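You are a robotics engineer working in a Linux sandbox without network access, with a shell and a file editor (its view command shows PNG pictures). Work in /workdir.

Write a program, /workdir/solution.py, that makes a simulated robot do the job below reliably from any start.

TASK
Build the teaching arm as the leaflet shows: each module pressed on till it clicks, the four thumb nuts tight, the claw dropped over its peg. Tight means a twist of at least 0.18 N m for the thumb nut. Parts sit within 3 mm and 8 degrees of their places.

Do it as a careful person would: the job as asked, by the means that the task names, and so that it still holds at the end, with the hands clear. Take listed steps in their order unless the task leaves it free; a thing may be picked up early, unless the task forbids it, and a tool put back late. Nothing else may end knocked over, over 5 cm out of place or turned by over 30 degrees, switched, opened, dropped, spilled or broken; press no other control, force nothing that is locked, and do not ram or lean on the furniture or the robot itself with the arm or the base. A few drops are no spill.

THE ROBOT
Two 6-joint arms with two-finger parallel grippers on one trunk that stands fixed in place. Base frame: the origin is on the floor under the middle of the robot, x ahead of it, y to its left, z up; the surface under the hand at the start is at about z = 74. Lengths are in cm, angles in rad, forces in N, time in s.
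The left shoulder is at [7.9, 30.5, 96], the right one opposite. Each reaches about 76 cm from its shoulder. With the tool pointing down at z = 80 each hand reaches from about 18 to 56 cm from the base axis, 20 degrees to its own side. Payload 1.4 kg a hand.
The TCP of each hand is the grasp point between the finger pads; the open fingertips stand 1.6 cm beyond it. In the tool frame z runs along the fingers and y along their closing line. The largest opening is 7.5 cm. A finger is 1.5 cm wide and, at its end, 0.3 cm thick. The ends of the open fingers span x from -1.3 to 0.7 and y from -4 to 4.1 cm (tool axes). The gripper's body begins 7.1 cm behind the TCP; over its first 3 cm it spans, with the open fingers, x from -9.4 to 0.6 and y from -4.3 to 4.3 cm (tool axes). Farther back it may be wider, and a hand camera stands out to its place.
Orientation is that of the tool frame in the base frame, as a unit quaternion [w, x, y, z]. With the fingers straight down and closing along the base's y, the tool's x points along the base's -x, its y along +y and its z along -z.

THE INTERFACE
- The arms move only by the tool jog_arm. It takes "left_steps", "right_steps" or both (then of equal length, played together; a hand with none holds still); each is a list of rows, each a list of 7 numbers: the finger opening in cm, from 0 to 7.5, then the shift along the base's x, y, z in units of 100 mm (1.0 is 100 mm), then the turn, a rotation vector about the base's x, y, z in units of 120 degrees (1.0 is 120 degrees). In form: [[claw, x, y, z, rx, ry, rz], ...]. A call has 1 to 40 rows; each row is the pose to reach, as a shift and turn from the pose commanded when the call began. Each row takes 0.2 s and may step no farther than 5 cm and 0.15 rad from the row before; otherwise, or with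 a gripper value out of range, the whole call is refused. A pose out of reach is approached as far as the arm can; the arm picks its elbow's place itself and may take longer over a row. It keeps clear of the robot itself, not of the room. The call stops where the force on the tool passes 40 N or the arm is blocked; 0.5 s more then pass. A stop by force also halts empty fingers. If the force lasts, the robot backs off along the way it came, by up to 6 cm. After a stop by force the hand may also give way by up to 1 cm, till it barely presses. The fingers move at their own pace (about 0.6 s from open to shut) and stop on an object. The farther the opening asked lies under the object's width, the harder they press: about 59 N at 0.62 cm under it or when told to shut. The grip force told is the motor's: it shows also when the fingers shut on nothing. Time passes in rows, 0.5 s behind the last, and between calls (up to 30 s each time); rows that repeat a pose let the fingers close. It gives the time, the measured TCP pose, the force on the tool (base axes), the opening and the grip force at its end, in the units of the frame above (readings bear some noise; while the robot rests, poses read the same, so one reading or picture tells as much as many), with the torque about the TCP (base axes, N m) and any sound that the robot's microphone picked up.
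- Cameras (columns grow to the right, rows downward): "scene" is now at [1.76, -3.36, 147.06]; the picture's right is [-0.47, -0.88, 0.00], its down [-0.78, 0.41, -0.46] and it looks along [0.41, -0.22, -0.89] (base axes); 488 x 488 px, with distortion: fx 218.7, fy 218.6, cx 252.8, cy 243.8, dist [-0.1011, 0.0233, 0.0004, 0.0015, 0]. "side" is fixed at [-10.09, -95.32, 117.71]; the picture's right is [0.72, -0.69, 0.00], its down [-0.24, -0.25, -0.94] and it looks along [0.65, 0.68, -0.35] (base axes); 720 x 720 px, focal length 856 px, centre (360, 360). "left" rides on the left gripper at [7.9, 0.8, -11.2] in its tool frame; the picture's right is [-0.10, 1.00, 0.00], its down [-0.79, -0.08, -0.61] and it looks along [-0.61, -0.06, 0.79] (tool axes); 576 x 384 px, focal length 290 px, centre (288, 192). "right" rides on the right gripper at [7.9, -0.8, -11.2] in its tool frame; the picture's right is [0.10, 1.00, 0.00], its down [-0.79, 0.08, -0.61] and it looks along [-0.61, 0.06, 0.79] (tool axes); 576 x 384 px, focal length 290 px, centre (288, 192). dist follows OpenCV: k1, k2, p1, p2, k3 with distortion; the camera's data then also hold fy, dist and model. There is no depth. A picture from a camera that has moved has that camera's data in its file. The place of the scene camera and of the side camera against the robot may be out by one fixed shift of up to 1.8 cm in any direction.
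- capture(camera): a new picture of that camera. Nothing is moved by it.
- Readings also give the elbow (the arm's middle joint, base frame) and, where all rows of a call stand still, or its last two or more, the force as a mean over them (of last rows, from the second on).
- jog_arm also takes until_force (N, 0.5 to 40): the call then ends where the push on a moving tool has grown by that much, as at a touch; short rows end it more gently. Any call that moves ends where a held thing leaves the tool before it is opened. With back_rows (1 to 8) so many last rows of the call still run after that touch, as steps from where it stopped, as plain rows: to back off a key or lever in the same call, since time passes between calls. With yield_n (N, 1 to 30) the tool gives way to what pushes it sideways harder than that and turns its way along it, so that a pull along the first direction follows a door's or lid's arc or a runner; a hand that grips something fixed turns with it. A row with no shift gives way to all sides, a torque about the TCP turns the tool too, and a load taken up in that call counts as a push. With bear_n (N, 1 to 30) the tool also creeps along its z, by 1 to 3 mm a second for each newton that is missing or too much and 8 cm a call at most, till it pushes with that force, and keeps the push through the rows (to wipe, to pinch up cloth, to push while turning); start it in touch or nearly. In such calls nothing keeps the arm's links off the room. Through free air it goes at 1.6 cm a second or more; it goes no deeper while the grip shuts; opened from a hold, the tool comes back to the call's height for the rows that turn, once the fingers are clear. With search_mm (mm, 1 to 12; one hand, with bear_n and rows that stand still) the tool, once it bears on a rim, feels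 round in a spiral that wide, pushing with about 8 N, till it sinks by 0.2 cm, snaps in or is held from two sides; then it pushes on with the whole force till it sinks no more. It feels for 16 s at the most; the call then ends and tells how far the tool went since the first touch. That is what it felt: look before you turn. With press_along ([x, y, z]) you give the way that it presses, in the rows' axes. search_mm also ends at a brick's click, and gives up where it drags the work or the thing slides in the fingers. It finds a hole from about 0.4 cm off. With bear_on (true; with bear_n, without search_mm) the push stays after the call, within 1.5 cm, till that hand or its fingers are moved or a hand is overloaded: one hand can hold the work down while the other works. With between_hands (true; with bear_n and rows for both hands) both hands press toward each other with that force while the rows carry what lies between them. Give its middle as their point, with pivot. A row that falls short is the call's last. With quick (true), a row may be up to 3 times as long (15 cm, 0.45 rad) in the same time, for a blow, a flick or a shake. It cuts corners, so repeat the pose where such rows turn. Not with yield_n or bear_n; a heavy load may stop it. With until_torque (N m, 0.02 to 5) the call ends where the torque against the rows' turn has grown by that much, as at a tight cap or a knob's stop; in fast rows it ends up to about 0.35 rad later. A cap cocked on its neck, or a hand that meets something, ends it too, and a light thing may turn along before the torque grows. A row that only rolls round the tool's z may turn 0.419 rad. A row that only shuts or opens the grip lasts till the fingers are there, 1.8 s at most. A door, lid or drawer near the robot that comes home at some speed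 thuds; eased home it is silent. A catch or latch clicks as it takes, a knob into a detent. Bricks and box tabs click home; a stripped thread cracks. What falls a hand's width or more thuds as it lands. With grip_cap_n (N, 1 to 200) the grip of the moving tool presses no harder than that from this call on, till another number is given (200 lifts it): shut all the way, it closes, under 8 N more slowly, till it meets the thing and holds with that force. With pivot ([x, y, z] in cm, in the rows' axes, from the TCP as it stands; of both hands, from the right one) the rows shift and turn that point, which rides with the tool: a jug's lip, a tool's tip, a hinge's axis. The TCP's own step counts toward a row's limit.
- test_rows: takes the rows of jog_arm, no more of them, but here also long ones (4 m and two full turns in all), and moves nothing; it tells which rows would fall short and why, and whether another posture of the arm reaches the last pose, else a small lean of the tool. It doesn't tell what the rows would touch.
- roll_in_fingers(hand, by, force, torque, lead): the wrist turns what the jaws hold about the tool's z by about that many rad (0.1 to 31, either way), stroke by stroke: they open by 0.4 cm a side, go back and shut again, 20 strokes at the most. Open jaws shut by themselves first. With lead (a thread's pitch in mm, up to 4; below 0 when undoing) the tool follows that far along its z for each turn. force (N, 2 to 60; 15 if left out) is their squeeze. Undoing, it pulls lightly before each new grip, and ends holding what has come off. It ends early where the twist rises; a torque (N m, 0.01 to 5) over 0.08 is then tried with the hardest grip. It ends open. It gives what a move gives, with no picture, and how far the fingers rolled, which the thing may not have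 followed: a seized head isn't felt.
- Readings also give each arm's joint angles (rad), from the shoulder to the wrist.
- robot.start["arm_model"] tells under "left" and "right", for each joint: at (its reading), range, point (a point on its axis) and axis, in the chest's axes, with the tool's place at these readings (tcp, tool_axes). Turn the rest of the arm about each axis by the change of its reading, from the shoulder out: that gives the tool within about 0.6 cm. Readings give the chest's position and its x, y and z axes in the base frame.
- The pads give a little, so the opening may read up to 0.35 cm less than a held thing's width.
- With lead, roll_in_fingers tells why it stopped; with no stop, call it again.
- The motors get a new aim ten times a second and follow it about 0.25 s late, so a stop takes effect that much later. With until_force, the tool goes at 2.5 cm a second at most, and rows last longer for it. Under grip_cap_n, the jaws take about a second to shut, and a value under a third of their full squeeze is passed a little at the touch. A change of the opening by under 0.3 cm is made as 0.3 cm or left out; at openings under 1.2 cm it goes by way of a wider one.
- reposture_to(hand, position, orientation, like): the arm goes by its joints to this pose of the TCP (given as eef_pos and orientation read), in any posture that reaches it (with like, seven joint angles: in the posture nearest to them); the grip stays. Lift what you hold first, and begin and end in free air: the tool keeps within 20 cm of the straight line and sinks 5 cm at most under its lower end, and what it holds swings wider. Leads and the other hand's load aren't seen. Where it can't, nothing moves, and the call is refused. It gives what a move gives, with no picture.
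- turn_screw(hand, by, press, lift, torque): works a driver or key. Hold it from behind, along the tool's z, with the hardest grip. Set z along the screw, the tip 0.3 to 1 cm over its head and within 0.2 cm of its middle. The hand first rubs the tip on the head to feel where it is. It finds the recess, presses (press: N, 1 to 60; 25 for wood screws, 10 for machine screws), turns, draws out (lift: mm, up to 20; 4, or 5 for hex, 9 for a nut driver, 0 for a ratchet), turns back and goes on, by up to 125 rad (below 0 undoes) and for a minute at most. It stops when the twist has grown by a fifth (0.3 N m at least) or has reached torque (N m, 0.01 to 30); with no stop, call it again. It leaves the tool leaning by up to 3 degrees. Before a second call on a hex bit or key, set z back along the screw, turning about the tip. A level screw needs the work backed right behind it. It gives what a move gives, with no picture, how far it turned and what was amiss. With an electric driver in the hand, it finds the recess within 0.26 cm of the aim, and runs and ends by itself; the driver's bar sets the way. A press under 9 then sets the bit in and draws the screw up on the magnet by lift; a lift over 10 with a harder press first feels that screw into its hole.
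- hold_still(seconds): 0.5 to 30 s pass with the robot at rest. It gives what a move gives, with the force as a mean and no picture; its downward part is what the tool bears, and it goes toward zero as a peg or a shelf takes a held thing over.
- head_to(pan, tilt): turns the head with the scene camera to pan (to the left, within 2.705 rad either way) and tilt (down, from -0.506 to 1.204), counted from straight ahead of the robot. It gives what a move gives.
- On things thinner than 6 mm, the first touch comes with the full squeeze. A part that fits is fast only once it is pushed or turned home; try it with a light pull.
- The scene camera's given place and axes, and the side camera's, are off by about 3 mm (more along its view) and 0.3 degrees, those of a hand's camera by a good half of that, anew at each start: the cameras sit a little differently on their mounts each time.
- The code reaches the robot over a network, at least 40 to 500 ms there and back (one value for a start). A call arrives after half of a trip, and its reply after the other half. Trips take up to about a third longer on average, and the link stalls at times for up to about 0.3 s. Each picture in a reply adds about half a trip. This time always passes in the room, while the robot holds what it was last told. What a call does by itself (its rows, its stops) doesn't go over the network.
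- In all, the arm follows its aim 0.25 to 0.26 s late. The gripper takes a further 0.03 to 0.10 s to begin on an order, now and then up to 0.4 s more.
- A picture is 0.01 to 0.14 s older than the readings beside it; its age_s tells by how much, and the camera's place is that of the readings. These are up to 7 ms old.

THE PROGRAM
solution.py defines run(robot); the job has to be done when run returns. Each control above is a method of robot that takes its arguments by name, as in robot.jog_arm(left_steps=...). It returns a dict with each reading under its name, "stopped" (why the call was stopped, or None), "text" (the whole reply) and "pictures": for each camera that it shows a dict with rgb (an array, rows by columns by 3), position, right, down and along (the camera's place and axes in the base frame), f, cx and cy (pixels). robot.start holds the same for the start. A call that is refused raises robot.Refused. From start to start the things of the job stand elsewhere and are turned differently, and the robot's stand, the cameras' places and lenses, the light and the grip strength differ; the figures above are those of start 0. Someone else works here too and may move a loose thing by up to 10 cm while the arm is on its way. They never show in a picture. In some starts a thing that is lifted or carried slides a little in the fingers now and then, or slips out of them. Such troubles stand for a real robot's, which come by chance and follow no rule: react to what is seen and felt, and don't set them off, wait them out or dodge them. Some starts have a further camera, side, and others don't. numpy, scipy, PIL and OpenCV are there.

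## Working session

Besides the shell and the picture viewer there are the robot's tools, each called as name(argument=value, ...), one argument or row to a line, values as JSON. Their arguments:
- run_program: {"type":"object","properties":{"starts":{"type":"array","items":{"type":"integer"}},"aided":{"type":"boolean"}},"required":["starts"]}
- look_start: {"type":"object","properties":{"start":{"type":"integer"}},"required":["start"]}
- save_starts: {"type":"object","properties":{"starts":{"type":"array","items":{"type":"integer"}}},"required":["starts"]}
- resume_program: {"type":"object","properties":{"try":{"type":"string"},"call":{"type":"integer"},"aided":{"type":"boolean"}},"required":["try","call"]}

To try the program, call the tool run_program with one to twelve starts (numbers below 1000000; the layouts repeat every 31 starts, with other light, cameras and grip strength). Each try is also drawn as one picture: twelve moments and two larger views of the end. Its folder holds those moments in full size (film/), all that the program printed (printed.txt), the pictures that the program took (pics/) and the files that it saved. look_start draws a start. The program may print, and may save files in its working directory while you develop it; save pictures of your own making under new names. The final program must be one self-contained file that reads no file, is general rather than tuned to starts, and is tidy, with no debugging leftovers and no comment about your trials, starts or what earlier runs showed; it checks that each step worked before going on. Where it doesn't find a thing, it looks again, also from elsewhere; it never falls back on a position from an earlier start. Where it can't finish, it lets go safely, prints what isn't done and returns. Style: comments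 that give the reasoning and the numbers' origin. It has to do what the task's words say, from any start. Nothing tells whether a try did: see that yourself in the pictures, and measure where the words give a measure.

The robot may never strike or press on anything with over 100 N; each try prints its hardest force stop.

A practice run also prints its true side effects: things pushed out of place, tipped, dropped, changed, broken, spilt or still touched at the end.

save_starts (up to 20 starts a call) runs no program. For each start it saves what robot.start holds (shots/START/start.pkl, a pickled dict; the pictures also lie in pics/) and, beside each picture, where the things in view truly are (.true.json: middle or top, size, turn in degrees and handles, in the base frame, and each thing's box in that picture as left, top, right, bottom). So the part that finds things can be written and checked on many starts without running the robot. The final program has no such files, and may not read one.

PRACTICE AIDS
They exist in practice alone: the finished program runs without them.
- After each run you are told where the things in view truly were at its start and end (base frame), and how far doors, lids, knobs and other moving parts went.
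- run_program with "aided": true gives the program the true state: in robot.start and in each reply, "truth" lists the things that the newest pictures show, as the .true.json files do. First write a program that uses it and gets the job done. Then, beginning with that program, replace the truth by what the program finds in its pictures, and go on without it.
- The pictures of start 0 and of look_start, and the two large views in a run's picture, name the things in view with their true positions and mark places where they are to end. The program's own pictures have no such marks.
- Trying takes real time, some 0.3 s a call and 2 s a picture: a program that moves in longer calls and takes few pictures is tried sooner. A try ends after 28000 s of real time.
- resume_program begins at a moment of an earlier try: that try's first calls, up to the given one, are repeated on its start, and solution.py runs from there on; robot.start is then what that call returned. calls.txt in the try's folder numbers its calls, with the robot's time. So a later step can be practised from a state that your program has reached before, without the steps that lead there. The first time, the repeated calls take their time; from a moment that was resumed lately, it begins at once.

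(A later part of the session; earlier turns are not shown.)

```bash
cd /workdir; cat src/h_job.py | sed -n 1,400p
```

```text
# ---------------------------------------------------------------- setting a part on

class Hunt:
    """Where a socket may truly take its peg, given where it was seen to stand on the rim."""

    STEP = .02
    GRID = np.stack(np.meshgrid(*[np.arange(-15, 16) * STEP] * 2), -1)
    PLAY = .06          # the clearance of the kit's joints, and about the scatter of a move

    def __init__(self, cov):
        self.odds = np.exp(-.5 * (self.GRID @ np.linalg.inv(cov) * self.GRID).sum(-1))

    def missed(self, at):
        self.odds *= 1 - .75 * np.exp(-(abs(self.GRID - at).max(-1) / self.PLAY) ** 4)

    def best(self):
        chance = cv2.GaussianBlur(self.odds, (0, 0), self.PLAY / self.STEP)
        return self.GRID.reshape(-1, 2)[chance.argmax()]


def watch(world, arm, touched=False):
    """A picture with a part in the hand. A touch bends the arm in ways that it doesn't read."""
    thing, kalman = arm.held, world.kalman
    kalman.loosen(thing, [.01, .005, .01, .1 * DEG, .25 * DEG, .1 * DEG])
    if touched:
        kalman.loosen(arm.tool, spread6(.08, .08, .25, .25))
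        kalman.loosen(world['base'], spread6(.03, 0, 0, .2))
    view = arm.capture()
    return view, world.follow_held(arm, view)


def let_go(arm, opening, distance, rest=None, ease=None):
    """Opens and draws back along the fingers from the pose rest, after easing to a command."""
    arm.held = None
    rest, ease = arm.tool.pose if rest is None else rest, arm.aim if ease is None else ease
    poses = np.array(arm.line([back(rest, distance)], 1.1, start=rest))
    rows = [ease] * 3 + arm.rows_for(poses[arm.room(arm.joints_for(poses)) > -.05])
    arm.jog(rows + rows[-1:], [arm.opening] * 2 + [opening] * (len(rows) - 1))
    arm.unsettle(0)


class Fitting:
    """Sets the part that a hand holds onto its seat."""

    # Blur makes the held part look a little larger, and so nearer to the camera, than it is.
    NEARER = .04

    def __init__(self, world, part, plan, engaged):
        self.world, self.part, self.plan, self.arm = world, part, plan, plan.arm
        self.thing, self.host = world[part.name], world[part.host]
        self.seat = part.seat @ plan.spin
        self.aside = np.zeros(2)
        # Whether the part is on its peg, and the pose and command at which the hand leaves it.
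        self.engaged, self.rest, self.ease = engaged, None, None

    def in_hand(self):
        ray = unit(self.thing.local[:3, 3] - self.arm.camera.local[:3, 3])
        return pose(self.NEARER * ray) @ self.thing.local

    def goal(self, height, aside=None, twist=0.):
        """The tool's pose that has the part this high over its seat."""
        aside = self.aside if aside is None else aside
        return (self.host.pose @ pose((*aside, height)) @ self.seat @ pose(yaw=twist)
                @ inv(self.in_hand()))

    def see(self, touched=False):
        """The part's shift from its seat, from a new picture."""
        view, supports = watch(self.world, self.arm, touched)
        if not touched:
            self.world.confirm(self.arm, view, supports, self.world['base'])
        if self.thing.support < .3 and not self.engaged:
            raise Setback('it does not show in the hand')
        T = inv(self.host.pose) @ self.arm.tool.pose @ self.in_hand()
        log('  see', sys._getframe(1).f_code.co_name, 'T' if touched else 'F', fmt(step_between(self.seat, T)), 'F', self.arm.force, 'aim', self.aside, 'ray', unit(move(inv(self.host.pose), self.thing.pose[:3, 3]) - move(inv(self.host.pose), self.arm.camera.pose[:3, 3])))   #DEV
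        return T[:3, 3] - self.seat[:3, 3]

    def bear(self, force):
        return self.arm.give(-UP * force, self.thing.pose[:3, 3])

    def enter(self):
        """Gets the socket over its peg: aims by eye, lowers, and tries again after a miss.

        The joints have no chamfer and little more play than a move of the arm scatters.
        """
        arm, depth = self.arm, self.part.depth
        self.see()
        hunt = None
        for _ in range(12):
            # Coming from above leaves the joints' friction as it will be on the way down.
            over = [self.goal(depth + 1.2)] if hunt else []
            for _ in range(3):
                arm.steer(*over, self.goal(depth + .7), stride=.6)
                over, shift = [], self.see()
                if np.linalg.norm(shift[:2] - self.aside) < .35 and shift[2] > depth + .2:
                    break
            if not hunt:
                slopes = self.thing.within(self.host)[1][:2]
                hunt = Hunt(2 * slopes @ self.world.kalman.cov @ slopes.T + .04 ** 2 * np.eye(2))
            arm.steer(self.goal(depth + .45), self.goal(depth - .45), stride=.2, free=False)
            for may_slide in (self.plan.grip.hold.width > 1.38, False):
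                shift = self.see(touched=True)
                if self.is_in(shift):
                    return
                if shift[2] < depth + .15:
                    hunt.missed(shift[:2])
                self.aside = hunt.best()
                if not may_slide or shift[2] > depth + .35:
                    break
                self.slide(shift[:2])
        raise Setback('it does not go onto its seat')

    def is_in(self, shift):
        if self.part.kind == 'nut':
            return np.linalg.norm(shift[:2]) < .12 and shift[2] < .7 and self.catch_thread()
        self.engaged = shift[2] < self.part.depth - .18 and np.linalg.norm(shift[:2]) < .35
        if self.engaged:
            self.aside = .7 * shift[:2]
        return self.engaged

    def slide(self, start):
        """Drags the part from the rim across the socket's place and back, bearing on it lightly.

        The soft arm winds up by about half a centimetre before the part follows.
        """
        way = self.aside - start
        far = np.linalg.norm(way) + .55
        spots = [start + unit(way) * s for s in np.r_[np.arange(.1, far, .11), far, far]]
        poses = [self.goal(self.part.depth - .1, spot) for spot in spots + [self.aside]]
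        self.arm.jog([q + self.bear(3.5) for q in self.arm.rows_for(poses)])

    def catch_thread(self):
        """Gives the nut its first turn, and tries with a light pull whether it has taken."""
        arm = self.arm
        twists = np.linspace(0, FIRST_TURN, 8)[1:]
        rows = arm.rows_for([self.goal(self.part.depth - .1, twist=twist) for twist in twists])
        rows = [q + self.bear(4) for q in rows]
        self.rest = self.goal(self.part.depth - .08, twist=FIRST_TURN)
        self.engaged, self.ease = True, rows[-1] - self.bear(4)
        arm.jog(rows + [arm.rows_for([raised(self.rest, .15)])[0] - self.bear(3.5)] * 2)
        self.engaged = self.see(touched=True)[2] < self.part.depth + .1
        return self.engaged

    def push(self):
        """Pushes the part home: till it clicks, or as hard as its kind needs."""
        arm, part = self.arm, self.part
        # The stiffest click takes 24 N, and the arm stops by itself at 40 N.
        enough = {'spacer': 0, 'claw': 0, 'deck': 8, 'battery': 20}.get(part.kind, 29)
        for _ in range(4):
            self.rest = self.goal(0)
            rows = arm.rows_for(arm.line([self.rest], .45))
            # Friction leaves the hand bearing a little at that command, so it can't undo a click.
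            self.ease, rows = rows[-1], [q + self.bear(2.5) for q in rows]
            force, goal = 2.5, min(enough, 20) + 2
            while goal < 56:
                rows += [self.ease + self.bear(f) for f in np.arange(goal, force, -6)[::-1]]
                arm.jog(rows + rows[-1:])
                log('  push', goal, arm.force, arm.clicks, fmt(step_between(self.rest, arm.tool.pose)))   #DEV
                if arm.clicks or arm.force[2] > enough - 1 or enough < 10:
                    break
                rows, force, goal = [], goal, goal + np.clip(enough + 2 - arm.force[2], 3, 8)
            if arm.clicks:
                return
            if enough > 10:
                arm.jog([self.ease + self.bear(4)] * 2)
            shift = self.see(touched=True)
            # A spacer drops the last bit by itself.
            if shift[2] < (.7 if part.kind == 'spacer' else .13) and not part.clicks:
                return
            if shift[2] < .13 and self.holds_fast():
                return
            if shift[2] > part.depth - .1:
                self.engaged = False
                break
            self.wiggle(shift[2])
        raise Setback('it does not go home')

    def holds_fast(self):
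        self.arm.jog([self.arm.rows_for([self.goal(.15)])[0] - self.bear(2.5)] * 3)
        return self.see(touched=True)[2] < .15

    def wiggle(self, height):
        """Frees a part that sticks on its way down."""
        angles = np.arange(1, 17) * np.pi / 4
        poses = [self.goal(height - .1, .3 * np.array([np.cos(a), np.sin(a)]), DEG * np.sin(a / 2))
                 for a in angles] + [self.goal(height - .1, np.zeros(2))]
        self.arm.jog([q + self.bear(5) for q in self.arm.rows_for(poses)])
        self.aside = np.zeros(2)

    def leave(self, height, doubt):
        """Lets go of the part on its peg, and looks at how high it has stayed."""
        thing = self.thing
        thing.rest_on(self.host, raised(self.seat, height), spread6(.07, doubt, .7, 1.5))
        self.world.kalman.loosen(self.world['base'], spread6(.1, 0, 0, .6))
        let_go(self.arm, self.plan.release, self.plan.grip.standoff - 1, self.rest, self.ease)
        support = self.world.study(self.arm, self.arm.capture()).get(thing, SURE)
        log('  released', fmt(step_between(self.seat, thing.local)), round(float(support), 2), 'clicks', self.arm.clicks)   #DEV
        # A click is proof enough, and a spacer can't leave its stud.
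        if support < .3 and not self.arm.clicks and self.part.kind != 'spacer':
            thing.found = False
            raise Setback('it does not show on its seat')

    def run(self):
        arm, part = self.arm, self.part
        arm.clicks = 0
        try:
            if not self.engaged:
                self.enter()
            if part.kind != 'nut':
                self.push()
        except Setback:
            # Moving off with a part that is on its peg would drag the whole base along.
            if self.engaged:
                self.rest = self.ease = None
                self.leave(part.depth if part.kind == 'nut' else min(part.depth / 2, .5), .3)
            else:
                arm.steer(raised(arm.tool.pose, 2.), free=False)
            raise
        self.leave(part.depth - .08 if part.kind == 'nut' else 0, .15)


# ---------------------------------------------------------------- running a nut down

class Tightening:
    """Turns a nut that has caught its thread, stroke by stroke, till it is tight.

    The pads slip on the nut at about 0.012 N m for each newton of squeeze. That limits the twist
    to less than what would turn the whole base on the table (about 0.6 N m).
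    """

    WIDTH, OPEN = 2.45, 4.4
    # A free nut reads up to 0.13 N m from the joints' friction; tight is 0.18 more than that.
    FREE, TIGHT = .17, .33
    # In long sweeps the joints trail their commands by this much more than in small steps.
    FRICTION = 1.8

    def __init__(self, world, part, swing, squeeze):
        self.world, self.part, self.swing, self.arm = world, part, swing, swing.arm
        self.nut, self.squeeze = world[part.name], squeeze
        self.middle = self.heading = (swing.first + swing.last) / 2

    def height(self):
        return self.nut.local[2, 3] - self.part.seat[2, 3]

    def at(self, heading):
        """The tool's pose; while the nut stands high there is room to take it lower down."""
        seat = raised(self.part.seat, max(self.height(), 0) / 2)
        return self.swing.at(move(self.world['base'].pose, seat[:3, 3]), heading)

    def arc(self, end):
        """The rows that swing the hand on to this heading."""
        count = int(np.ceil(abs(end - self.heading) / self.swing.stride))
        headings, self.heading = np.linspace(self.heading, end, count + 1), end
        return self.arm.rows_for(self.at(headings), self.FRICTION)

    def see(self):
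        """Takes a picture; returns how far the hand is from where it should be."""
        world, arm = self.world, self.arm
        world.kalman.loosen(self.nut, spread6(.005, .05, .1, 0))
        world.kalman.loosen(arm.tool, spread6(.08, .08, .25, .25))
        world.kalman.loosen(world['base'], spread6(.1, 0, 0, .6))
        view = arm.capture()
        world.confirm(arm, view, world.study(arm, view), world['base'])
        log('  nut %.2f'%self.height(), 'F', arm.force, 'off', fmt(step_between(self.at(self.heading), arm.tool.pose)), 'base', world['base'].pose[:2, 3], '%.1f'%(yaw_of(world['base'].pose) / DEG), 'offset', arm.offset / DEG)   #DEV
        return np.linalg.norm(step_between(self.at(self.heading), arm.tool.pose)[:3])

    def come_in(self):
        """Comes along the fingers from free air, which shows what the commands are off by."""
        arm = self.arm
        arm.steer(back(self.at(self.heading), 4.5), back(self.at(self.heading), 2.5), stride=1.2)
        arm.steer(self.at(self.heading), free=False)

    def return_to(self, heading):
        """Opens, swings back and sees that the fingers stand on either side of the nut's axis.

        A tilted fingertip reaches down beside the nut only with one corner, so half a centimetre
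        off it would squeeze the nut's rim and ride up on it.
        """
        arm = self.arm
        rows = self.arc(heading)
        arm.jog([arm.aim] + rows[1:] + rows[-1:], self.OPEN, quick=True)
        for _ in range(4):
            miss = self.see()
            if miss > .8:
                self.come_in()
                continue
            arm.offset += .6 * (arm.aim - arm.q - arm.drag - arm.offset)
            if miss < .35:
                return
            arm.steer(self.at(heading), free=False)
        raise Setback('the fingers do not come to stand beside it')

    def turn_to(self, heading, force, **manner):
        """Grips and turns; returns the twist at the end. The squeeze is full 0.62 cm under."""
        arm, rows = self.arm, self.arc(heading)
        opening = self.WIDTH - .62 * force / self.squeeze
        arm.jog(rows[:1] + rows + rows[-1:], [self.OPEN] + [opening] * (len(rows) + 1), quick=True,
                **manner)
        log('  turned', 'tq', arm.torque, 'grip', arm.squeeze, arm.gap, 'F', arm.force, 'off', fmt(step_between(self.at(self.heading), arm.tool.pose)))   #DEV
        return arm.torque[2]

    def stroke(self):
        """One long turn with a light grip; returns whether the nut may have come to its seat.

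        Pads that slip on it for long would walk off it, so a rising twist ends the turn.
        """
        arm, low = self.arm, self.height() < .3
        self.return_to(self.swing.first)
        try:
            twist = self.turn_to(self.swing.last, 27, **({'until_torque': .12} if low else {}))
        except Stopped:
            turned = yaw_of(arm.tool.pose @ inv(self.at(self.middle)))
            log('  stopped at', round(turned / DEG), 'tq', arm.torque, 'grip', arm.squeeze, arm.gap, 'F', arm.force)   #DEV
            self.heading = self.middle + turned
            return True
        return arm.squeeze < 7 or low and twist > self.FREE

    def prove(self, force):
        """Turns on in small steps with a firmer grip; returns the twist that it twice reaches."""
        self.return_to(self.middle + 15 * DEG)
        twists = [0, self.turn_to(self.middle + 5 * DEG, force)]
        if self.arm.squeeze < force / 4:
            self.nut.found = False
            raise Setback('the fingers have missed it')
        while sorted(twists)[-2] < self.TIGHT and len(twists) < 9 and self.heading > self.swing.last:
            if len(twists) > 3 and max(twists) < self.FREE:
                break
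            self.arm.jog(self.arc(self.heading - 5 * DEG)[1:])
            twists.append(self.arm.torque[2])
        log('  prove', force, np.array(twists), self.arm.squeeze)   #DEV
        return sorted(twists)[-2]

    def run_down(self):
        swing, force = self.swing, 40
        sweep, unproved = swing.first - swing.last, 0
        # Twice the seven turns of the thread are allowed for.
        for _ in range(int(28 * np.pi / sweep)):
            # The pictures give the height to about a turn of the 0.8 mm thread.
            unproved += sweep * (self.height() < .13)
            if self.stroke() or unproved > 2 * np.pi:
                twist, unproved = self.prove(force), 0
                if twist >= self.TIGHT:
                    return
                force += 8 * (twist > .22)
        raise Setback('it does not get tight')

    def run(self):
        self.see()
        try:
            self.come_in()
            self.run_down()
        finally:
            # Opening before anything else, as the least turn back would slacken it.
            self.arm.opening = self.OPEN
            let_go(self.arm, self.OPEN, 3.5)
        self.see()


# ---------------------------------------------------------------- the job

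class Job:
    def __init__(self, robot):
        self.robot, self.world = robot, World(robot)
        self.chance, self.failures = np.random.default_rng(0), 0
        self.squeeze, self.last_arm = {}, None
        self.done = []

    def whim(self, count):
        return self.chance.uniform(0, .5 * min(self.failures, 3), count)

    # ---- getting about

    def park(self, arm):
        side = np.sign(arm.foot[1])
        T = pose((30, 42 * side, 99), tool_axes(20 * DEG * side, 5 * DEG))
        if np.linalg.norm(step_between(T, arm.tool.pose)[:3]) > 11:
            travel(self.world, arm, arm.inverse(T))

    def bring(self, arm, q, opening=None):
        for other in self.world.arms:
            if other is not arm:
                self.park(other)
        travel(self.world, arm, q, opening)
        self.last_arm = arm

    def view_of(self, arm, spot, **how):
        """A picture of a spot, or None if the arm can't get one."""
        q = vantage(self.world, arm, np.array(spot, float), **how)
        if q is None:
            return None
        self.bring(arm, q, WIDEST)
        return arm.capture()

    # ---- finding

    def survey(self):
        """Finds the base, then photographs the table to both sides of it."""
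        world = self.world
        right, left = world.arms
```

```bash
cd /workdir; cat src/h_job.py | sed -n 400,700p
```

```text
        right, left = world.arms
        for y in (-12, -35, 5, -55):
            view = self.view_of(right, (50, y, TABLE_Z))
            world.take_tint(right, [view])
            merit, T = world.sight_base(right, view)
            if merit > .25:
                break
        else:
            raise Setback('the base is not to be seen')
        shots = [(right, view)]
        for arm, offsets in ((right, ((14, -8), (16, -32), (-6, -14), (-6, -34))),
                             (left, ((0, 0), (14, 16), (16, 36), (-6, 14), (-6, 36)))):
            for offset in offsets:
                view = self.view_of(arm, (*(T[:2, 3] + offset), TABLE_Z))
                shots += [(arm, view)] if view else []
        world.survey(shots)
        for name in SOUGHT:
            if not world[name].known:
                try:
                    self.seek(world[name])
                except Setback as setback:
                    print(f'{setback}; it will be sought again later')

    def seek(self, thing):
        """Looks for a lost thing: around its last place from several sides, then everywhere."""
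        world = self.world
        thing = next(t for t in thing.chain()[::-1] if not t.found)
        base, last = world['base'].pose[:3, 3], thing.pose[:3, 3]
        views = []
        if last.any():
            views = [(last, 17, 0), ((*last[:2], TABLE_Z), 23, .6), ((*last[:2], TABLE_Z), 23, -.6)]
        spots = [base + (dx, dy, 0) for dx in (-14, 2, 18) for dy in (-42, -21, 0, 21, 42)]
        spots.sort(key=lambda spot: np.linalg.norm(spot - last))
        views += [(spot, 20, swing) for swing in (0, .6) for spot in spots]
        log('SEEK', thing.name, last)   #DEV
        for spot, height, swing in views:
            shot = self.look_at(spot, height=height, swing=swing)
            if not shot:
                continue
            if thing.name in PLATEAUS:
                found = world.relock(*shot, thing) or world.find(*shot, thing)
            else:
                found = world.relock(*shot, thing) or world.find(*shot, thing, range(6), ASTRAY)
                found = found and (thing.parent or self.examine(thing))
            if found:
                return
        raise Setback(f'the {thing.name} is not to be seen')

    def look_at(self, spot, **how):
        """The nearer arm and its picture of a spot, or None."""
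        arm = min(self.world.arms, key=lambda arm: np.linalg.norm(arm.foot - spot))
        view = self.view_of(arm, spot, **how)
        if view:
            self.world.study(arm, view)
        return view and (arm, view)

    def examine(self, thing):
        """Takes close-ups from three sides, as one picture doesn't tell how a fallen part lies."""
        spot, close_ups, latest = move(thing.pose, thing.shape.middle), [], None
        thing.found = False
        for swing in (-.8, .8, 0):
            shot = self.look_at(spot, height=12, swing=swing)
            if shot:
                close_ups, latest = close_ups + [self.world.evidence(*shot)], shot
        return latest and self.world.find(*latest, thing, range(6), LIKELY, close_ups)

    # ---- handling

    def pick(self, part, plan):
        world, arm, grip = self.world, plan.arm, plan.grip
        thing, planned = world[part.name], world[part.name].pose
        standoff = grip.standoff
        self.bring(arm, arm.joints_for(back(planned @ grip.pose, standoff)), plan.opening)
        for far in (True, False):
            view = arm.capture()
            world.confirm(arm, view, world.study(arm, view), thing)
            if far and part.kind == 'disc' and thing.parent is None:
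                world.read_peg(arm, view, thing)
            moved = step_between(planned, thing.pose)
            log('  approach', fmt(step_between(arm.tool.pose, thing.pose @ grip.pose)), 'moved', fmt(moved))   #DEV
            if np.linalg.norm(moved[:3]) > 2 or np.linalg.norm(moved[3:]) > 12 * DEG:
                raise Setback('it lies elsewhere than thought', blame=False)
            if far:
                arm.steer(*(back(thing.pose @ grip.pose, d) for d in (standoff - .8, 2.2)), stride=1.2)
        rows = arm.rows_for(arm.line([back(thing.pose @ grip.pose, d) for d in (1.5, 0)], .8))
        arm.jog(rows + rows[-1:] * 3, [plan.opening] * (len(rows) + 1) + [0, 0])
        log('  gripped', arm.gap, arm.squeeze, arm.force, fmt(step_between(arm.tool.pose, thing.pose @ grip.pose)))   #DEV
        if not grip.hold.width - .43 < arm.gap < grip.width + .27:
            self.world.kalman.loosen(thing, spread6(.5, .1, 2, 8))
            let_go(arm, plan.opening, standoff)
            raise Setback(f'the fingers met something {arm.gap:.1f} cm wide')
        self.squeeze[arm] = arm.squeeze
        if world['stand'].parent is thing:
            world['stand'].attach(None)
        thing.attach(arm.tool)
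        arm.held, thing.support, self.grip = thing, 0, grip
        self.square_up(arm, thing, grip)

    def lift(self, arm, rise):
        world, thing = self.world, arm.held
        arm.steer(raised(arm.tool.pose, rise), stride=1.2)
        world.kalman.loosen(thing, [.04, .01, .04, .1 * DEG, .4 * DEG, .1 * DEG])
        before = thing.local   #DEV
        watch(world, arm)
        log('  lifted', fmt(step_between(before, thing.local)), round(float(thing.support), 2), arm.gap)   #DEV

    def square_up(self, arm, thing, grip):
        """Feeds in that shutting the fingers has centred the part and laid it flat to the pads."""
        kalman, flat_sided = self.world.kalman, grip.hold.closing is not None
        yaw = 6 if flat_sided else 2 if thing.kind == 'disc' else 0
        # A part that is met askew either turns to the pads or stays wedged by its corners.
        if grip.skew and arm.gap < grip.hold.width + .1:
            thing.local = thing.local @ pose(grip.centre, yaw=grip.skew) @ pose(-grip.centre)
        elif grip.skew:
            flat_sided = False
        kalman.loosen(thing, [.05 + .4 * abs(grip.skew), .4, .03, 2 * DEG, .7 * DEG, yaw * DEG],
                      thing.local[:3, :3] @ about(2, grip.heading))
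        T, slopes = thing.within(arm.tool)
        lever = T[:3, :3] @ grip.centre
        rows = [(slopes[:3] - cross_matrix(lever) @ slopes[3:])[1]]
        residuals, spread = [-(T[:3, 3] + lever)[1]], [.04]
        for axis in [UP] + flat_sided * [about(2, grip.heading)[:, 0]]:
            along = T[:3, :3] @ axis
            rows.append(-(cross_matrix(along) @ slopes[3:])[1])
            residuals.append(-along[1])
            spread.append(.4 * DEG)
        kalman.observe(np.array(rows), np.array(residuals), spread)

    def put_down(self, arm, spot, opening):
        """Sets the held part on the table, feeling for it."""
        world, thing = self.world, arm.held
        self.bring(arm, arm.joints_for(raised(spot, 2.5) @ inv(thing.local)))
        watch(world, arm)
        arm.steer(raised(spot, .7) @ inv(thing.local), stride=.7)
        unloaded = arm.force[2]
        for height in (-.1, -.4, -.7, -1.):
            arm.steer(raised(spot, height) @ inv(thing.local), stride=.3, free=False)
            log('  down', height, arm.force, unloaded)   #DEV
            if arm.force[2] > unloaded + 3:
                break
        thing.rest_on(None, thing.shape.on_table(thing.pose), spread6(.3, .03, .2, 3))
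        let_go(arm, opening, self.grip.standoff)
        view = arm.capture()
        world.confirm(arm, view, world.study(arm, view), thing)

    def relay(self, part, spot, plan):
        """Takes a part to another spot on the table."""
        thing = self.world[part.name]
        self.pick(part, plan)
        self.lift(plan.arm, 3.5)
        arrival = spot @ plan.spin @ plan.grip.pose @ thing.local
        self.put_down(plan.arm, thing.shape.on_table(arrival), plan.release)

    def set_aside(self, arm):
        """Puts the held part on a free spot that leaves the hand room, lying as it does now."""
        thing = arm.held
        spots = free_spots(self.world, thing, rest_of(thing.pose))
        grasps = spots @ inv(thing.local)
        rooms = [(*hand_room(self.world, arm, thing, [raised(grasps[k], .4)], self.grip, 2.5, (1.4,)),
                  spots[k]) for k in np.argsort(strain(arm, grasps, 3.5))[:40]]
        opening, _, spot = max(rooms, key=lambda room: min(room[1], .1))
        self.put_down(arm, spot, opening)

    def free_hands(self):
        """After a setback: sets down what a hand still holds, and draws the hands back."""
        world = self.world
        for arm in world.arms:
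            thing = arm.held
            if thing:
                arm.jog([arm.aim] * 2)
            if thing and arm.gap < self.grip.hold.width - .6:
                # It has slipped out, and lies somewhere below.
                thing.rest_on(None, thing.shape.on_table(thing.pose), spread6(1, .05, .5, 6))
                arm.held, thing.found = None, False
            elif thing:
                self.set_aside(arm)
            elif clearance(world, arm, arm.q, arm.gap)[0] < .5:
                let_go(arm, max(arm.opening, min(arm.gap + 1.2, WIDEST)), 4)

    # ---- one part after another

    def height_on(self, part):
        """How high a part stands over its seat; infinite if it is somewhere else."""
        thing = self.world[part.name]
        shift = (inv(self.world[part.host].pose) @ thing.pose)[:3, 3] - part.seat[:3, 3]
        return shift[2] if thing.known and np.linalg.norm(shift[:2]) < .3 else np.inf

    def is_on(self, part):
        return -.5 < self.height_on(part) < (.75 if part.kind == 'nut' else .26)

    def set_on(self, part):
        """Takes a part to its seat, by way of the table where that gives a much better grip."""
        world, thing = self.world, self.world[part.name]
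        for _ in range(4):
            if rest_of(thing.pose):
                log('===== righting', part.name, rest_of(thing.pose))   #DEV
                self.relay(part, *plan_righting(world, part, thing.pose, self.whim))
        if rest_of(thing.pose):
            raise Setback('it lies toppled over')
        engaged = 0 < self.height_on(part) < part.depth - .1
        for _ in range(3):
            target = world[part.host].pose @ part.seat
            plan = plan_move(world, part, thing.pose, target, True, self.whim)
            cost = plan.cost if plan else np.inf
            stopover = cost > 1.6 and not engaged and plan_stopover(
                world, part, thing.pose, target, self.whim)
            if not stopover or stopover[0] + 1.2 > cost:
                break
            _, spot, plan = stopover
            log('===== stopover', part.name, plan.arm.side, round(plan.grip.heading / DEG), round(plan.grip.tilt / DEG), round(plan.grip.skew / DEG), 'cost %.1f -> %.1f' % (cost, stopover[0]), spot[:2, 3])   #DEV
            self.relay(part, spot, plan)
            plan = None
        if not plan:
            raise Setback('no hand can take it to its seat')
        log('=====', part.name, plan.arm.side, round(plan.grip.heading / DEG), round(plan.grip.tilt / DEG), 'cost %.1f' % plan.cost, plan.opening, plan.release)   #DEV
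        self.pick(part, plan)
        fitting = Fitting(world, part, plan, engaged)
        if not engaged:
            self.lift(plan.arm, 3.5)
            self.bring(plan.arm, plan.arm.joints_for(fitting.goal(part.depth + 2)))
        fitting.run()

    def tighten(self, part):
        world = self.world
        swing = plan_swing(world, world[part.name], (world['base'].pose @ part.seat)[:3, 3],
                           Tightening.OPEN, self.last_arm)
        arm = swing.arm
        log('===== strokes', part.name, arm.side, 'tilt', round(swing.grip.tilt / DEG), 'sweep', round((swing.first - swing.last) / DEG), 'secs', round(swing.seconds()))   #DEV
        dump(self, f'j{ROBOT.n}_tig{part.name[-1]}.pkl')   #DEV
        tightening = Tightening(world, part, swing, self.squeeze.get(arm, 55.))
        self.bring(arm, arm.joints_for(back(tightening.at(tightening.heading), 4.5)), Tightening.OPEN)
        tightening.run()

    def fit(self, part):
        """Gets one part on, starting afresh after each setback. Returns whether it is on."""
        thing, self.failures = self.world[part.name], 0
        for attempt in range(14):
            try:
                if attempt:
                    self.free_hands()
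                for needed in (self.world['base'], thing):
                    while not needed.known:
                        self.seek(needed)
                if not self.is_on(part):
                    self.set_on(part)
                if self.is_on(part):
                    if part.kind == 'nut':
                        self.tighten(part)
                    return True
            except (Setback, self.robot.Refused) as setback:
                print(f'{part.name}: {setback}')
                log('SETBACK', part.name, setback, '|', ' '.join(f'{f.name}:{f.lineno}' for f in traceback.extract_tb(setback.__traceback__)))   #DEV
                self.failures += getattr(setback, 'blame', True)
                if self.failures > 4:
                    break
                # Repeated trouble may mean that it doesn't lie the way it seems to.
                thing.found &= self.failures < 2 or thing.parent is not None
        return False

    def run(self):
        try:
            self.survey()
            self.build()
        except (Setback, self.robot.Refused) as setback:
            print(setback)
        self.finish()

    def build(self):
        for part in PARTS[len(self.done):]:
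            dump(self, f'j{ROBOT.n}_{part.name[:3] + part.name[-1]}.pkl')   #DEV
            if not self.fit(part):
                break
            self.done.append(part)

    def finish(self):
        """Lets go of everything, takes the hands clear and says what is not done."""
        for step in (self.free_hands, *(lambda arm=arm: self.park(arm) for arm in self.world.arms)):
            try:
                step()
            except (Setback, self.robot.Refused) as setback:
                print(setback)
        missing = [part.name for part in PARTS if part not in self.done]
        print('Not done: ' + ', '.join(missing) if missing else 'The teaching arm is built.')
        log('END', missing)   #DEV
```

```bash
cd /workdir; cat src/f_world.py src/b_shapes.py
```

```text
# ---------------------------------------------------------------- finding and following things

TRAY_SLOTS = {f'{kind} {n + 1}': pose((7.5 - 5 * n, y, TRAY_TOP))
              for kind, y in (('spacer', 2.8), ('nut', -2.8)) for n in range(4)}
# Large and many-coloured things are sought first, so that small ones can't be seen in them.
SOUGHT = ['base', 'leaflet', 'tray', 'deck', 'board', 'battery', 'radio', 'disc', 'forearm',
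          'upper', 'claw', 'shoulder', 'servo', 'elbow', 'head']
PLATEAUS = {'tray': TRAY_TOP, 'stand': STAND_TOP, 'base': BASE_TOP, 'deck': .55}
# The kit is laid out with its x to the robot's right, give or take 45 degrees.
LAID_OUT = about(2, np.arange(-145, -30, 11) * DEG)
ALL_ROUND = about(2, np.arange(0, 360, 12) * DEG)
HALF_TURN = pose(yaw=np.pi)
FLAT_STEPS = [0, 1, 5]          # the ways in which a thing can move on a level surface
# The leaflet is found by its foot, with a strip of table before it.
LEAFLET_FOOT = Shape(Shape([box(WHITE, (0, 9), 41.5, (-.2, 0))]).placed(
    pose(R=about(1, -LEAFLET_SLOPE))) + [box(TABLE, (-2.5, 0), 41.5, (0, .1))])
# The share of a thing's expected edges that shows when it is where it is thought to be is
# about 0.8, and under 0.4 when it is not.
SURE, LIKELY, ASTRAY = .6, .5, .45


def best_pose(evidence, shape, poses, spread, rounds=5, views=1):
    """The best of the poses in the given pictures, bettered by ever smaller random steps.

    spread gives the steps' axes and sizes, a row for each. Returns a merit (1: the whole shape
    shows in its own colours, in that many views at least) and the pose.
    """
    def score(poses, thinning=1):
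        return sum(np.array(e.score(shape, poses, thinning)) for e in evidence)

    if len(poses) > 100:
        rough = np.concatenate([score(poses[i:i + 500], 5)[0] for i in range(0, len(poses), 500)])
        poses = poses[np.argsort(-rough)[:100]]
    chance, middle = np.random.default_rng(0), pose(shape.middle)
    for size in .65 ** np.arange(rounds + 1):
        scores = score(poses)
        best, (gain, shown, whole) = poses[scores[0].argmax()], scores[:, scores[0].argmax()]
        steps = size * chance.normal(size=(40, len(spread))) @ spread
        steps[0] = 0
        poses = np.array([nudged(best @ middle, step) for step in steps]) @ inv(middle)
    return gain / 3 / max(shown, .8 * views * whole / len(evidence)), best


class World:
    """The arms and the things on the table, kept up to date from hand-camera pictures."""

    def __init__(self, robot):
        self.kalman = Filter()
        self.arms = [Arm(robot, side, self.kalman) for side in ('right', 'left')]
        self.things = {name: Thing(self.kalman, name)
                       for name in SOUGHT + ['stand'] + list(TRAY_SLOTS)}
        for name, slot in TRAY_SLOTS.items():
            self[name].rest_on(self['tray'], slot, spread6(.04, .02, .5, 0))
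        self['stand'].rest_on(self['deck'], pose(-UP * STAND_TOP), spread6(.05, 0, 0, 1))

    def __getitem__(self, name):
        return self.things[name]

    def known(self, but=()):
        return [t for t in self.things.values() if t.known and t not in but]

    def family(self, thing):
        """The thing and all that stands on it."""
        return [t for t in self.things.values()
                if t is thing or t.found and thing in t.chain() and t.name != 'stand']

    def ground(self, places):
        """The height of the level surface under each place."""
        level = np.full(len(places), TABLE_Z)
        for thing in self.known():
            if thing.name in PLATEAUS:
                inside = (abs(move(inv(thing.pose), places)[:, :2]) < thing.shape.high[:2]).all(1)
                level[inside] = np.maximum(level[inside], thing.pose[2, 3] + PLATEAUS[thing.name])
        return level

    # ---- following

    def study(self, arm, view):
        """Updates all from a picture; returns how well it bears out each thing that it shows."""
        things = [t for t in self.known() if t.name not in ('leaflet', 'stand')]
        supports = {}
        while True:
            others = self.known(but=things)
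            step, drop, edges = fit_edges(self.kalman, view, arm.camera, things, lambda: [
                (t.shape, t.pose) for t in others] + arm.hand_items())
            clear = {t: e.support() for t, e in edges.items() if e.trust.sum() > 8}
            supports.update(clear)
            astray = [t for t in clear if clear[t] < ASTRAY]
            if not astray:
                self.kalman.settle(drop)
                self.edges = edges; snap(self, arm, view, supports)     #DEV
                return supports
            self.kalman.shift(-step)
            things = [t for t in things if t not in astray]

    def shown(self, thing, supports):
        return max(supports.get(t, 0) for t in self.family(thing))

    def confirm(self, arm, view, supports, thing):
        """Makes sure that the picture shows the thing, and what it stands on, where they are."""
        for doubted in dict.fromkeys([thing.chain()[-1], thing]):
            if self.shown(doubted, supports) >= SURE:
                continue
            if self.relock(arm, view, doubted) or self.find(arm, view, doubted):
                supports = self.study(arm, view)
            elif self.shown(doubted, supports) < LIKELY:
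                doubted.found = False
                raise Setback(f'the {doubted.name} is not where it was')
        for stray, support in supports.items():
            near = np.linalg.norm(stray.pose[:3, 3] - arm.tool.pose[:3, 3]) < 25
            if support < .25 and near and stray.parent is None and stray is not thing:
                self.find(arm, view, stray)

    def follow_held(self, arm, view):
        """As study, allowing that the thing in the hand has slid along the pads."""
        thing, before = arm.held, self.kalman.save()
        supports = self.study(arm, view)
        if supports.get(thing, 0) < max(SURE, .88 * thing.support):
            steady = self.kalman.save()
            self.kalman.restore(before)
            slide = np.array([.4, .03, .4, DEG, 10 * DEG, DEG])
            self.kalman.loosen(thing, slide)
            slid = self.study(arm, view)
            if slid.get(thing, 0) < ASTRAY and self.relock(arm, view, thing, 2 * slide):
                slid = self.study(arm, view)
            if slid.get(thing, 0) > max(SURE - .05, supports.get(thing, 0) + .04):
                log('   SLID', fmt(step_between(before[1][self.kalman.members.index(thing)]['local'], thing.local)), supports.get(thing), slid[thing])   #DEV
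                supports = slid
            else:
                self.kalman.restore(steady)
        thing.support = supports.get(thing, 0)
        return supports

    # ---- searching

    def evidence(self, arm, view, but=()):
        return Evidence(view, arm.camera.pose,
                        [(t.shape, t.pose) for t in self.known(but)] + arm.hand_items())

    def whole_shape(self, thing):
        family = self.family(thing)
        if len(family) == 1:
            return thing.shape
        return Shape([solid for t in family for solid in t.shape.placed(inv(thing.pose) @ t.pose)])

    def may_lie_at(self, spots):
        """Whether spots are within an arm's 76 cm, and not at the leaflet with its white margin."""
        reach = np.min([np.linalg.norm((spots - arm.foot)[:, :2], axis=1) for arm in self.arms], 0)
        free = (reach < 77) & (spots[:, 0] > 20)
        if self['leaflet'].known:
            x, y, _ = move(inv(self['leaflet'].pose), spots).T
            free &= (x < 0) | (abs(y) > 23)
        return free

    def search(self, thing, evidence, turns, levels, near=None):
        """Where the thing shows best in the pictures, lying on one of the levels; and how well."""
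        shape = self.whole_shape(thing)
        cell = .3 + .06 * shape.radius
        poses, spots_at = [], {}
        for R, level in itertools.product(turns, levels):
            height = round(level + np.ptp(shape.extent(R[2])) / 2, 2)
            if (level, height) not in spots_at:
                spots = np.vstack([e.spots(shape, height) for e in evidence])[:, :2]
                spots = cell * np.unique((spots / cell).round(), axis=0)
                spots = np.c_[spots, np.full(len(spots), height)]
                keep = self.may_lie_at(spots)
                if near is not None:
                    keep &= np.linalg.norm((spots - near)[:, :2], axis=1) < 2.5
                if thing.name not in PLATEAUS:
                    keep &= abs(self.ground(spots) - level) < .1
                spots_at[level, height] = spots[keep]
            poses.append(pose(spots_at[level, height] - R @ shape.middle, R))
        poses = np.concatenate(poses)
        if not len(poses):
            return 0, None
        return best_pose(evidence, shape, poses, np.diag(spread6(.6 * cell, 0, 0, 6))[FLAT_STEPS])

    def relock(self, arm, view, thing, spread=None):
        """Catches a thing that is a little farther off than its edges can be followed."""
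        spread = spread6(1, .3 if thing.parent else 0, 0, 8) if spread is None else spread
        saved, shape = self.kalman.save(), self.whole_shape(thing)
        axes = thing.parent.pose[:3, :3] if thing.parent else np.eye(3)
        steps = np.diag(np.hypot(spread, spread6(0, .3, 0, 0))) @ np.kron(np.eye(2), axes.T)
        poses = np.array([nudged(thing.pose, step)
                          for step in np.random.default_rng(0).normal(size=(400, 6)) @ steps])
        _, T = best_pose([self.evidence(arm, view, self.family(thing))], shape, poses, steps / 2)
        seen = inv(arm.camera.pose) @ T
        self.kalman.loosen(thing, spread)
        if thing is not arm.held:
            self.kalman.loosen(arm, .1 * np.array(arm.ERROR_SPREAD))
        thing.found = True
        thing.insist(arm.camera, seen, [.2, .2, .6] + [4 * DEG] * 3)
        return self.accept(arm, view, thing, saved, SURE)

    def find(self, arm, view, thing, rests=(0,), least=SURE, close_ups=()):
        """Searches the picture for a thing that has been moved and lies in one of these ways.

        Given the evidence of close-ups, it searches these, and only around the thing's last place.
        """
        saved, last = self.kalman.save(), thing.pose
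        thing.found = False
        shape, evidence = self.whole_shape(thing), close_ups or [self.evidence(arm, view)]
        near = move(last, shape.middle) if close_ups else None
        levels = [TABLE_Z] + [t.pose[2, 3] + PLATEAUS[t.name] for t in self.known()
                              if t.name in PLATEAUS and thing.name not in ('base', 'tray')]
        if thing.name == 'deck':
            levels = [TABLE_Z, TABLE_Z + STAND_TOP]
        finds = []
        for rest in rests:
            merit, T = self.search(thing, evidence, ALL_ROUND @ RESTS[rest], levels, near)
            if merit > .2:
                # Most parts look the same after half a turn: take the lesser turn then.
                pair = np.array([T, T @ pose(shape.middle) @ HALF_TURN @ pose(-shape.middle)])
                gains = sum(e.score(shape, pair)[0] for e in evidence)
                lesser = (pair[:, :3, :3] * last[:3, :3]).sum((1, 2)).argmax()
                # Where two ways to lie look alike, upright is the likelier.
                finds.append((gains[0] * (.96 if rest else 1),
                              pair[lesser if gains[1] > .93 * gains[0] else 0]))
        log('   find', thing.name, [(rest_of(T), round(float(g), 1)) for g, T in finds])   #DEV
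        for _, T in sorted(finds, key=lambda find: -find[0])[:2]:
            level = lean_of(T) < .1 and thing.name != 'deck'
            thing.rest_on(None, T, spread6(1, .05, .5, 6) if level else spread6(1, .4, 5, 6))
            if self.accept(arm, view, thing, saved, least):
                return True
        self.kalman.restore(saved)
        return False

    def accept(self, arm, view, thing, saved, least):
        """Keeps a guess at a thing's place if the picture's edges bear it out."""
        support = self.shown(thing, self.study(arm, view))
        log('   guess', thing.name, round(float(support), 2), thing.pose[:3, 3], rest_of(thing.pose), round(yaw_of(thing.pose) / DEG))   #DEV
        if support < least:
            self.kalman.restore(saved)
        return support >= least

    def read_peg(self, arm, view, disc):
        """Only its small peg shows how the round disc is turned, so that takes a near picture."""
        to_camera = inv(arm.camera.pose)
        poses, fits = disc.pose @ pose(yaw=np.arange(-90, 90, 4) * DEG), []
        for T in to_camera @ poses:
            edges = Edges(view, [(DISC_PEG, T), (DISC_BODY, T)], 0, to_camera @ pose(UP * TABLE_Z), 3)
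            if edges.count:
                edges.system(T, .7)
            fits.append(edges.support() if edges.count else 0)
        T = poses[np.argmax(np.roll(fits, -1) + 2 * np.array(fits) + np.roll(fits, 1))]
        if T[1, 0] > 0:
            T = T @ HALF_TURN
        log('   peg', round(yaw_of(disc.pose) / DEG), round(yaw_of(T) / DEG))   #DEV
        if abs(step_between(disc.pose, T)[5]) > 4.5 * DEG:
            disc.rest_on(None, T, spread6(.2, .05, .5, 5))
            self.study(arm, view)

    # ---- the first look round

    @staticmethod
    def take_tint(arm, views):
        """Takes the table's colour from the pictures' top rows, which show little else."""
        tint = np.median(np.vstack([view.features[:100:3, ::3] for view in views]), (0, 1))
        arm.table_tint = arm.table_tint + tint
        for view in views:
            view.features -= tint

    def sight_base(self, arm, view):
        arm.recall(view)
        base = self['base']
        return self.search(base, [self.evidence(arm, view, but=[base])], LAID_OUT, [TABLE_Z])

    def survey(self, shots):
        """Finds every thing from pictures (arm, view) of the whole table."""
        base, lying = self['base'], spread6(1, .02, .1, 6)
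        # The base's known shape first tells each arm how far off its readings are.
        for arm in self.arms:
            views = [view for owner, view in shots if owner is arm]
            self.take_tint(arm, views)
            finds = [self.sight_base(arm, view) for view in views]
            order = np.argsort([-merit for merit, _ in finds])
            merit, T = finds[order[0]]
            log('base merits', arm.side, np.array([m for m, _ in finds]))   #DEV
            if merit > .15:
                arm.recall(views[order[0]])
                seen = inv(arm.camera.pose) @ T
                if not base.known:
                    base.rest_on(None, T, spread6(10, .02, .1, 60))
                base.insist(arm.camera, seen, [.6, .6, 2.] + [6 * DEG] * 3)
                for k in order:
                    arm.recall(views[k])
                    self.study(arm, views[k])
        evidence = []
        for arm, view in shots:
            arm.recall(view)
            evidence.append(self.evidence(arm, view))
        for name in SOUGHT[1:]:
            thing = self[name]
            if name == 'leaflet':
                # It stands behind the base, facing the robot.
                poses = np.array([pose(base.pose[:3, 3] + [x, y, 0], yaw=yaw * DEG)
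                                  for x in range(10, 34, 2) for y in range(-15, 16, 3)
                                  for yaw in (-8, 0, 8)])
                finds = [(1, best_pose(evidence, LEAFLET_FOOT, poses,
                                       np.diag(lying)[FLAT_STEPS])[1])]
            else:
                level = TABLE_Z + (STAND_TOP if name == 'deck' else 0)
                finds = [self.search(thing, [e], LAID_OUT, [level]) for e in evidence]
                # A look-alike seldom shows at the same spot from elsewhere.
                finds = [best_pose(evidence, self.whole_shape(thing), T[None],
                                   np.diag(lying)[FLAT_STEPS] / 2, rounds=2, views=2)
                         for merit, T in finds if merit > .2]
            merit, T = max(finds, key=lambda find: find[0], default=(0, None))
            thing.merit = round(float(merit), 2)   #DEV
            if merit > 0:
                before = self.known()
                thing.rest_on(None, T, lying)
                for e in evidence:
                    e.explain([(t.shape, t.pose) for t in self.known(but=before)])
        for arm, view in shots:
            arm.recall(view)
            for thing, support in self.study(arm, view).items():
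                thing.support = max(thing.support, support)
        log('survey', {n: (getattr(self[n], 'merit', 0), round(float(self[n].support), 2)) for n in SOUGHT})   #DEV
        for name in SOUGHT[2:]:
            self[name].found &= self[name].support > ASTRAY


# ---------------------------------------------------------------- the kit's shapes
# Sizes are in cm, measured in hand-camera pictures of the kit. Each shape has its origin in the
# middle of its underside (under its socket, if it has one) and its x along the base's when fitted.

BASE_TOP, TRAY_TOP, STAND_TOP = 1.385, .8, 1.4
STUDS = [(x, y) for y in (3.6, -3.6) for x in (-8.7, .3)]       # those far from the robot first
LEAFLET_SLOPE = 1.08


def seat_wall(x, y, length, width):
    """The low white wall around a module's seat on the base."""
    thick, z = .29, (BASE_TOP, 1.87)
    return ([box(WHITE, span(x, length), span(y + s * (width - thick) / 2, thick), z) for s in SIDES]
            + [box(WHITE, span(x + s * (length - thick) / 2, thick), span(y, width), z) for s in SIDES])


def claw_link(side, start, end):
    dx, dy = np.subtract(end, start)
    x, y = np.add(start, end) / 2
    return box(GREY, span(x, np.hypot(dx, dy)), span(side * y, .59), (.02, 1.13),
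               side * np.arctan2(dy, dx))


# A socket shows as a dark patch; it tells whether a fallen part lies upside down.
SOCKET = box(BLACK, 1.4, .9, (-.03, 0))
SHAPES = {kind: Shape(solids) for kind, solids in {
    'base': [box(SLATE, 21.76, 13., (.77, BASE_TOP)),
             *[rod(STEEL, .56, x, y, (BASE_TOP, 5.6)) for x, y in STUDS],
             *[rod(ALU, .56, x, y, (5.6, 6.38)) for x, y in STUDS],
             *seat_wall(-4.21, 0, 4.65, 2.67), *seat_wall(6.79, -3.79, 6.29, 3.69),
             *seat_wall(6.79, 3.02, 6.27, 4.67),
             *[rod(BLACK, 3.17, a * 9.48, b * 5.08, (0, .15)) for a in SIDES for b in SIDES]],
    'battery': [box(BLUE, 5.52, 2.93, (0, 1.78))],
    'board': [box(BLACK, 5.48, 3.91, (0, 1.35)), box(GREEN, 5.28, 3.7, (1.35, 1.44)),
              box(WHITE, span(1.39, 1.38), 2.37, (1.44, 1.71)),
              box(GOLD, span(1.39, .43), 1.55, (1.71, 2.34)),
              box(BLACK, span(-1.28, 1.36), span(-.08, 1.36), (1.44, 1.56)),
              box(WHITE, span(-1.31, 2.2), span(1.4, .59), (1.44, 1.62))],
    'radio': [box(RED, 1.35, 2.34, (0, 1.93)), box(ALU, .83, 1.66, (1.93, 1.97)),
              box(BLACK, .5, 1.6, (-.03, 0))],
    'servo': [box(BLACK, 3.92, 1.93, (0, 1.11)), box(STEEL, 3.92, 1.93, (1.11, 2.29)),
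              box(BLACK, 3.92, 1.93, (2.29, 3.5)), rod(WHITE, 1.48, 0, 0, (3.5, 4.42)),
              box(GOLD, .97, .55, (4.42, 5.22))],
    'spacer': [rod(MIRROR, 1.39, 0, 0, (0, 3.77)), rod(BLACK, .63, 0, 0, (-.01, 3.78))],
    'nut': [rod(GOLD, 2.58, 0, 0, (0, 1.235)), rod(ANY, .6, 0, 0, (-.01, 1.245))],
    'deck': [box(ORANGE, 11.08, 5.2, (0, .54)),
             *[box(ORANGE, span(s * 4.5, 2.18), 9.37, (0, .54)) for s in SIDES],
             *[rod(ANY, .68, a * 4.5, b * 3.6, (.53, .55)) for a in SIDES for b in SIDES],
             rod(ANY, 1.59, 0, 0, (.53, .55))],
    'disc': [rod(WHITE, 5.18, 0, 0, (0, 1.27)), box(GREY, 1.34, .79, (1.27, 2.16)),
             box(BLACK, 1.05, .65, (-.03, 0))],
    'shoulder': [box(ORANGE, 4.2, 2.4, (0, .79)), box(BLACK, 4.15, 2.34, (.79, 3.35)), SOCKET,
                 box(GREY, 1.36, .83, (3.35, 4.24)), rod(WHITE, 2.01, 0, (-1.4, 1.4), 2.08)],
    'upper': [*[box(ORANGE, 2.96, span(s * 1.33, .3), (0, 5.75)) for s in SIDES],
              box(SLATE, 2.74, 2.36, (0, 1.35)), box(GREY, 2.74, 2.36, (4.98, 5.75)),
              box(GREY, 1.34, .84, (5.75, 6.63)),
              *[rod(ANY, 1.05, 0, span(s * 1.33, .32), z) for s in SIDES for z in (2.28, 3.99)]],
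    'elbow': [box(BLACK, 3.15, 1.94, (0, 2.66)), box(GREY, 1.36, .83, (2.66, 3.54)),
              rod(WHITE, 1.5, 0, (-1.19, 1.19), 1.68)],
    'forearm': [box(ORANGE, 2.76, 2.38, (0, 1.74)), box(ORANGE, (1.38, 8.94), 1.93, (0, .45)), SOCKET,
                *[box(ORANGE, (1.38, 5.77), span(s * 1.05, .28), (0, 1.74)) for s in SIDES],
                box(GREY, 1.32, .81, (1.74, 2.63)), box(GREY, span(7.49, 1.36), .81, (.45, 1.34))],
    'head': [box(WHITE, 2.18, 2.57, (0, 2.35)), rod(BLACK, 1.25, (1.09, 1.57), 0, 1.57), SOCKET],
    'claw': [box(BLACK, 2.95, 3.31, (0, 1.97)),
             *[rod(WHITE, 1.39, .49, s * .8, (1.97, 2.19)) for s in SIDES],
             *[claw_link(s, (1.39, 1.31), (3.65, 2.28)) for s in SIDES],
             *[claw_link(s, (3.65, 2.28), (6., 1.41)) for s in SIDES]],
    'tray': [box(WHITE, 19.98, 9.95, (0, .7))],
    'stand': [box(WHITE, 10.35, 7.89, (0, .34)),
              *[box(WHITE, span(s * 4.5, .8), 7.89, (0, STAND_TOP - .05)) for s in SIDES]],
    'leaflet': [box(WHITE, (.5, 16.), 42., (0, .2)),
                *Shape([box(WHITE, (0, 30.), 41.5, (-.4, 0)), box(ANY, (.8, 29.2), 39.9, (0, .02))])
                .placed(pose((0, 0, .3), about(1, -LEAFLET_SLOPE)))],
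}.items()}
DISC_BODY, DISC_PEG = (Shape([solid]) for solid in SHAPES['disc'].solids[:2])
```

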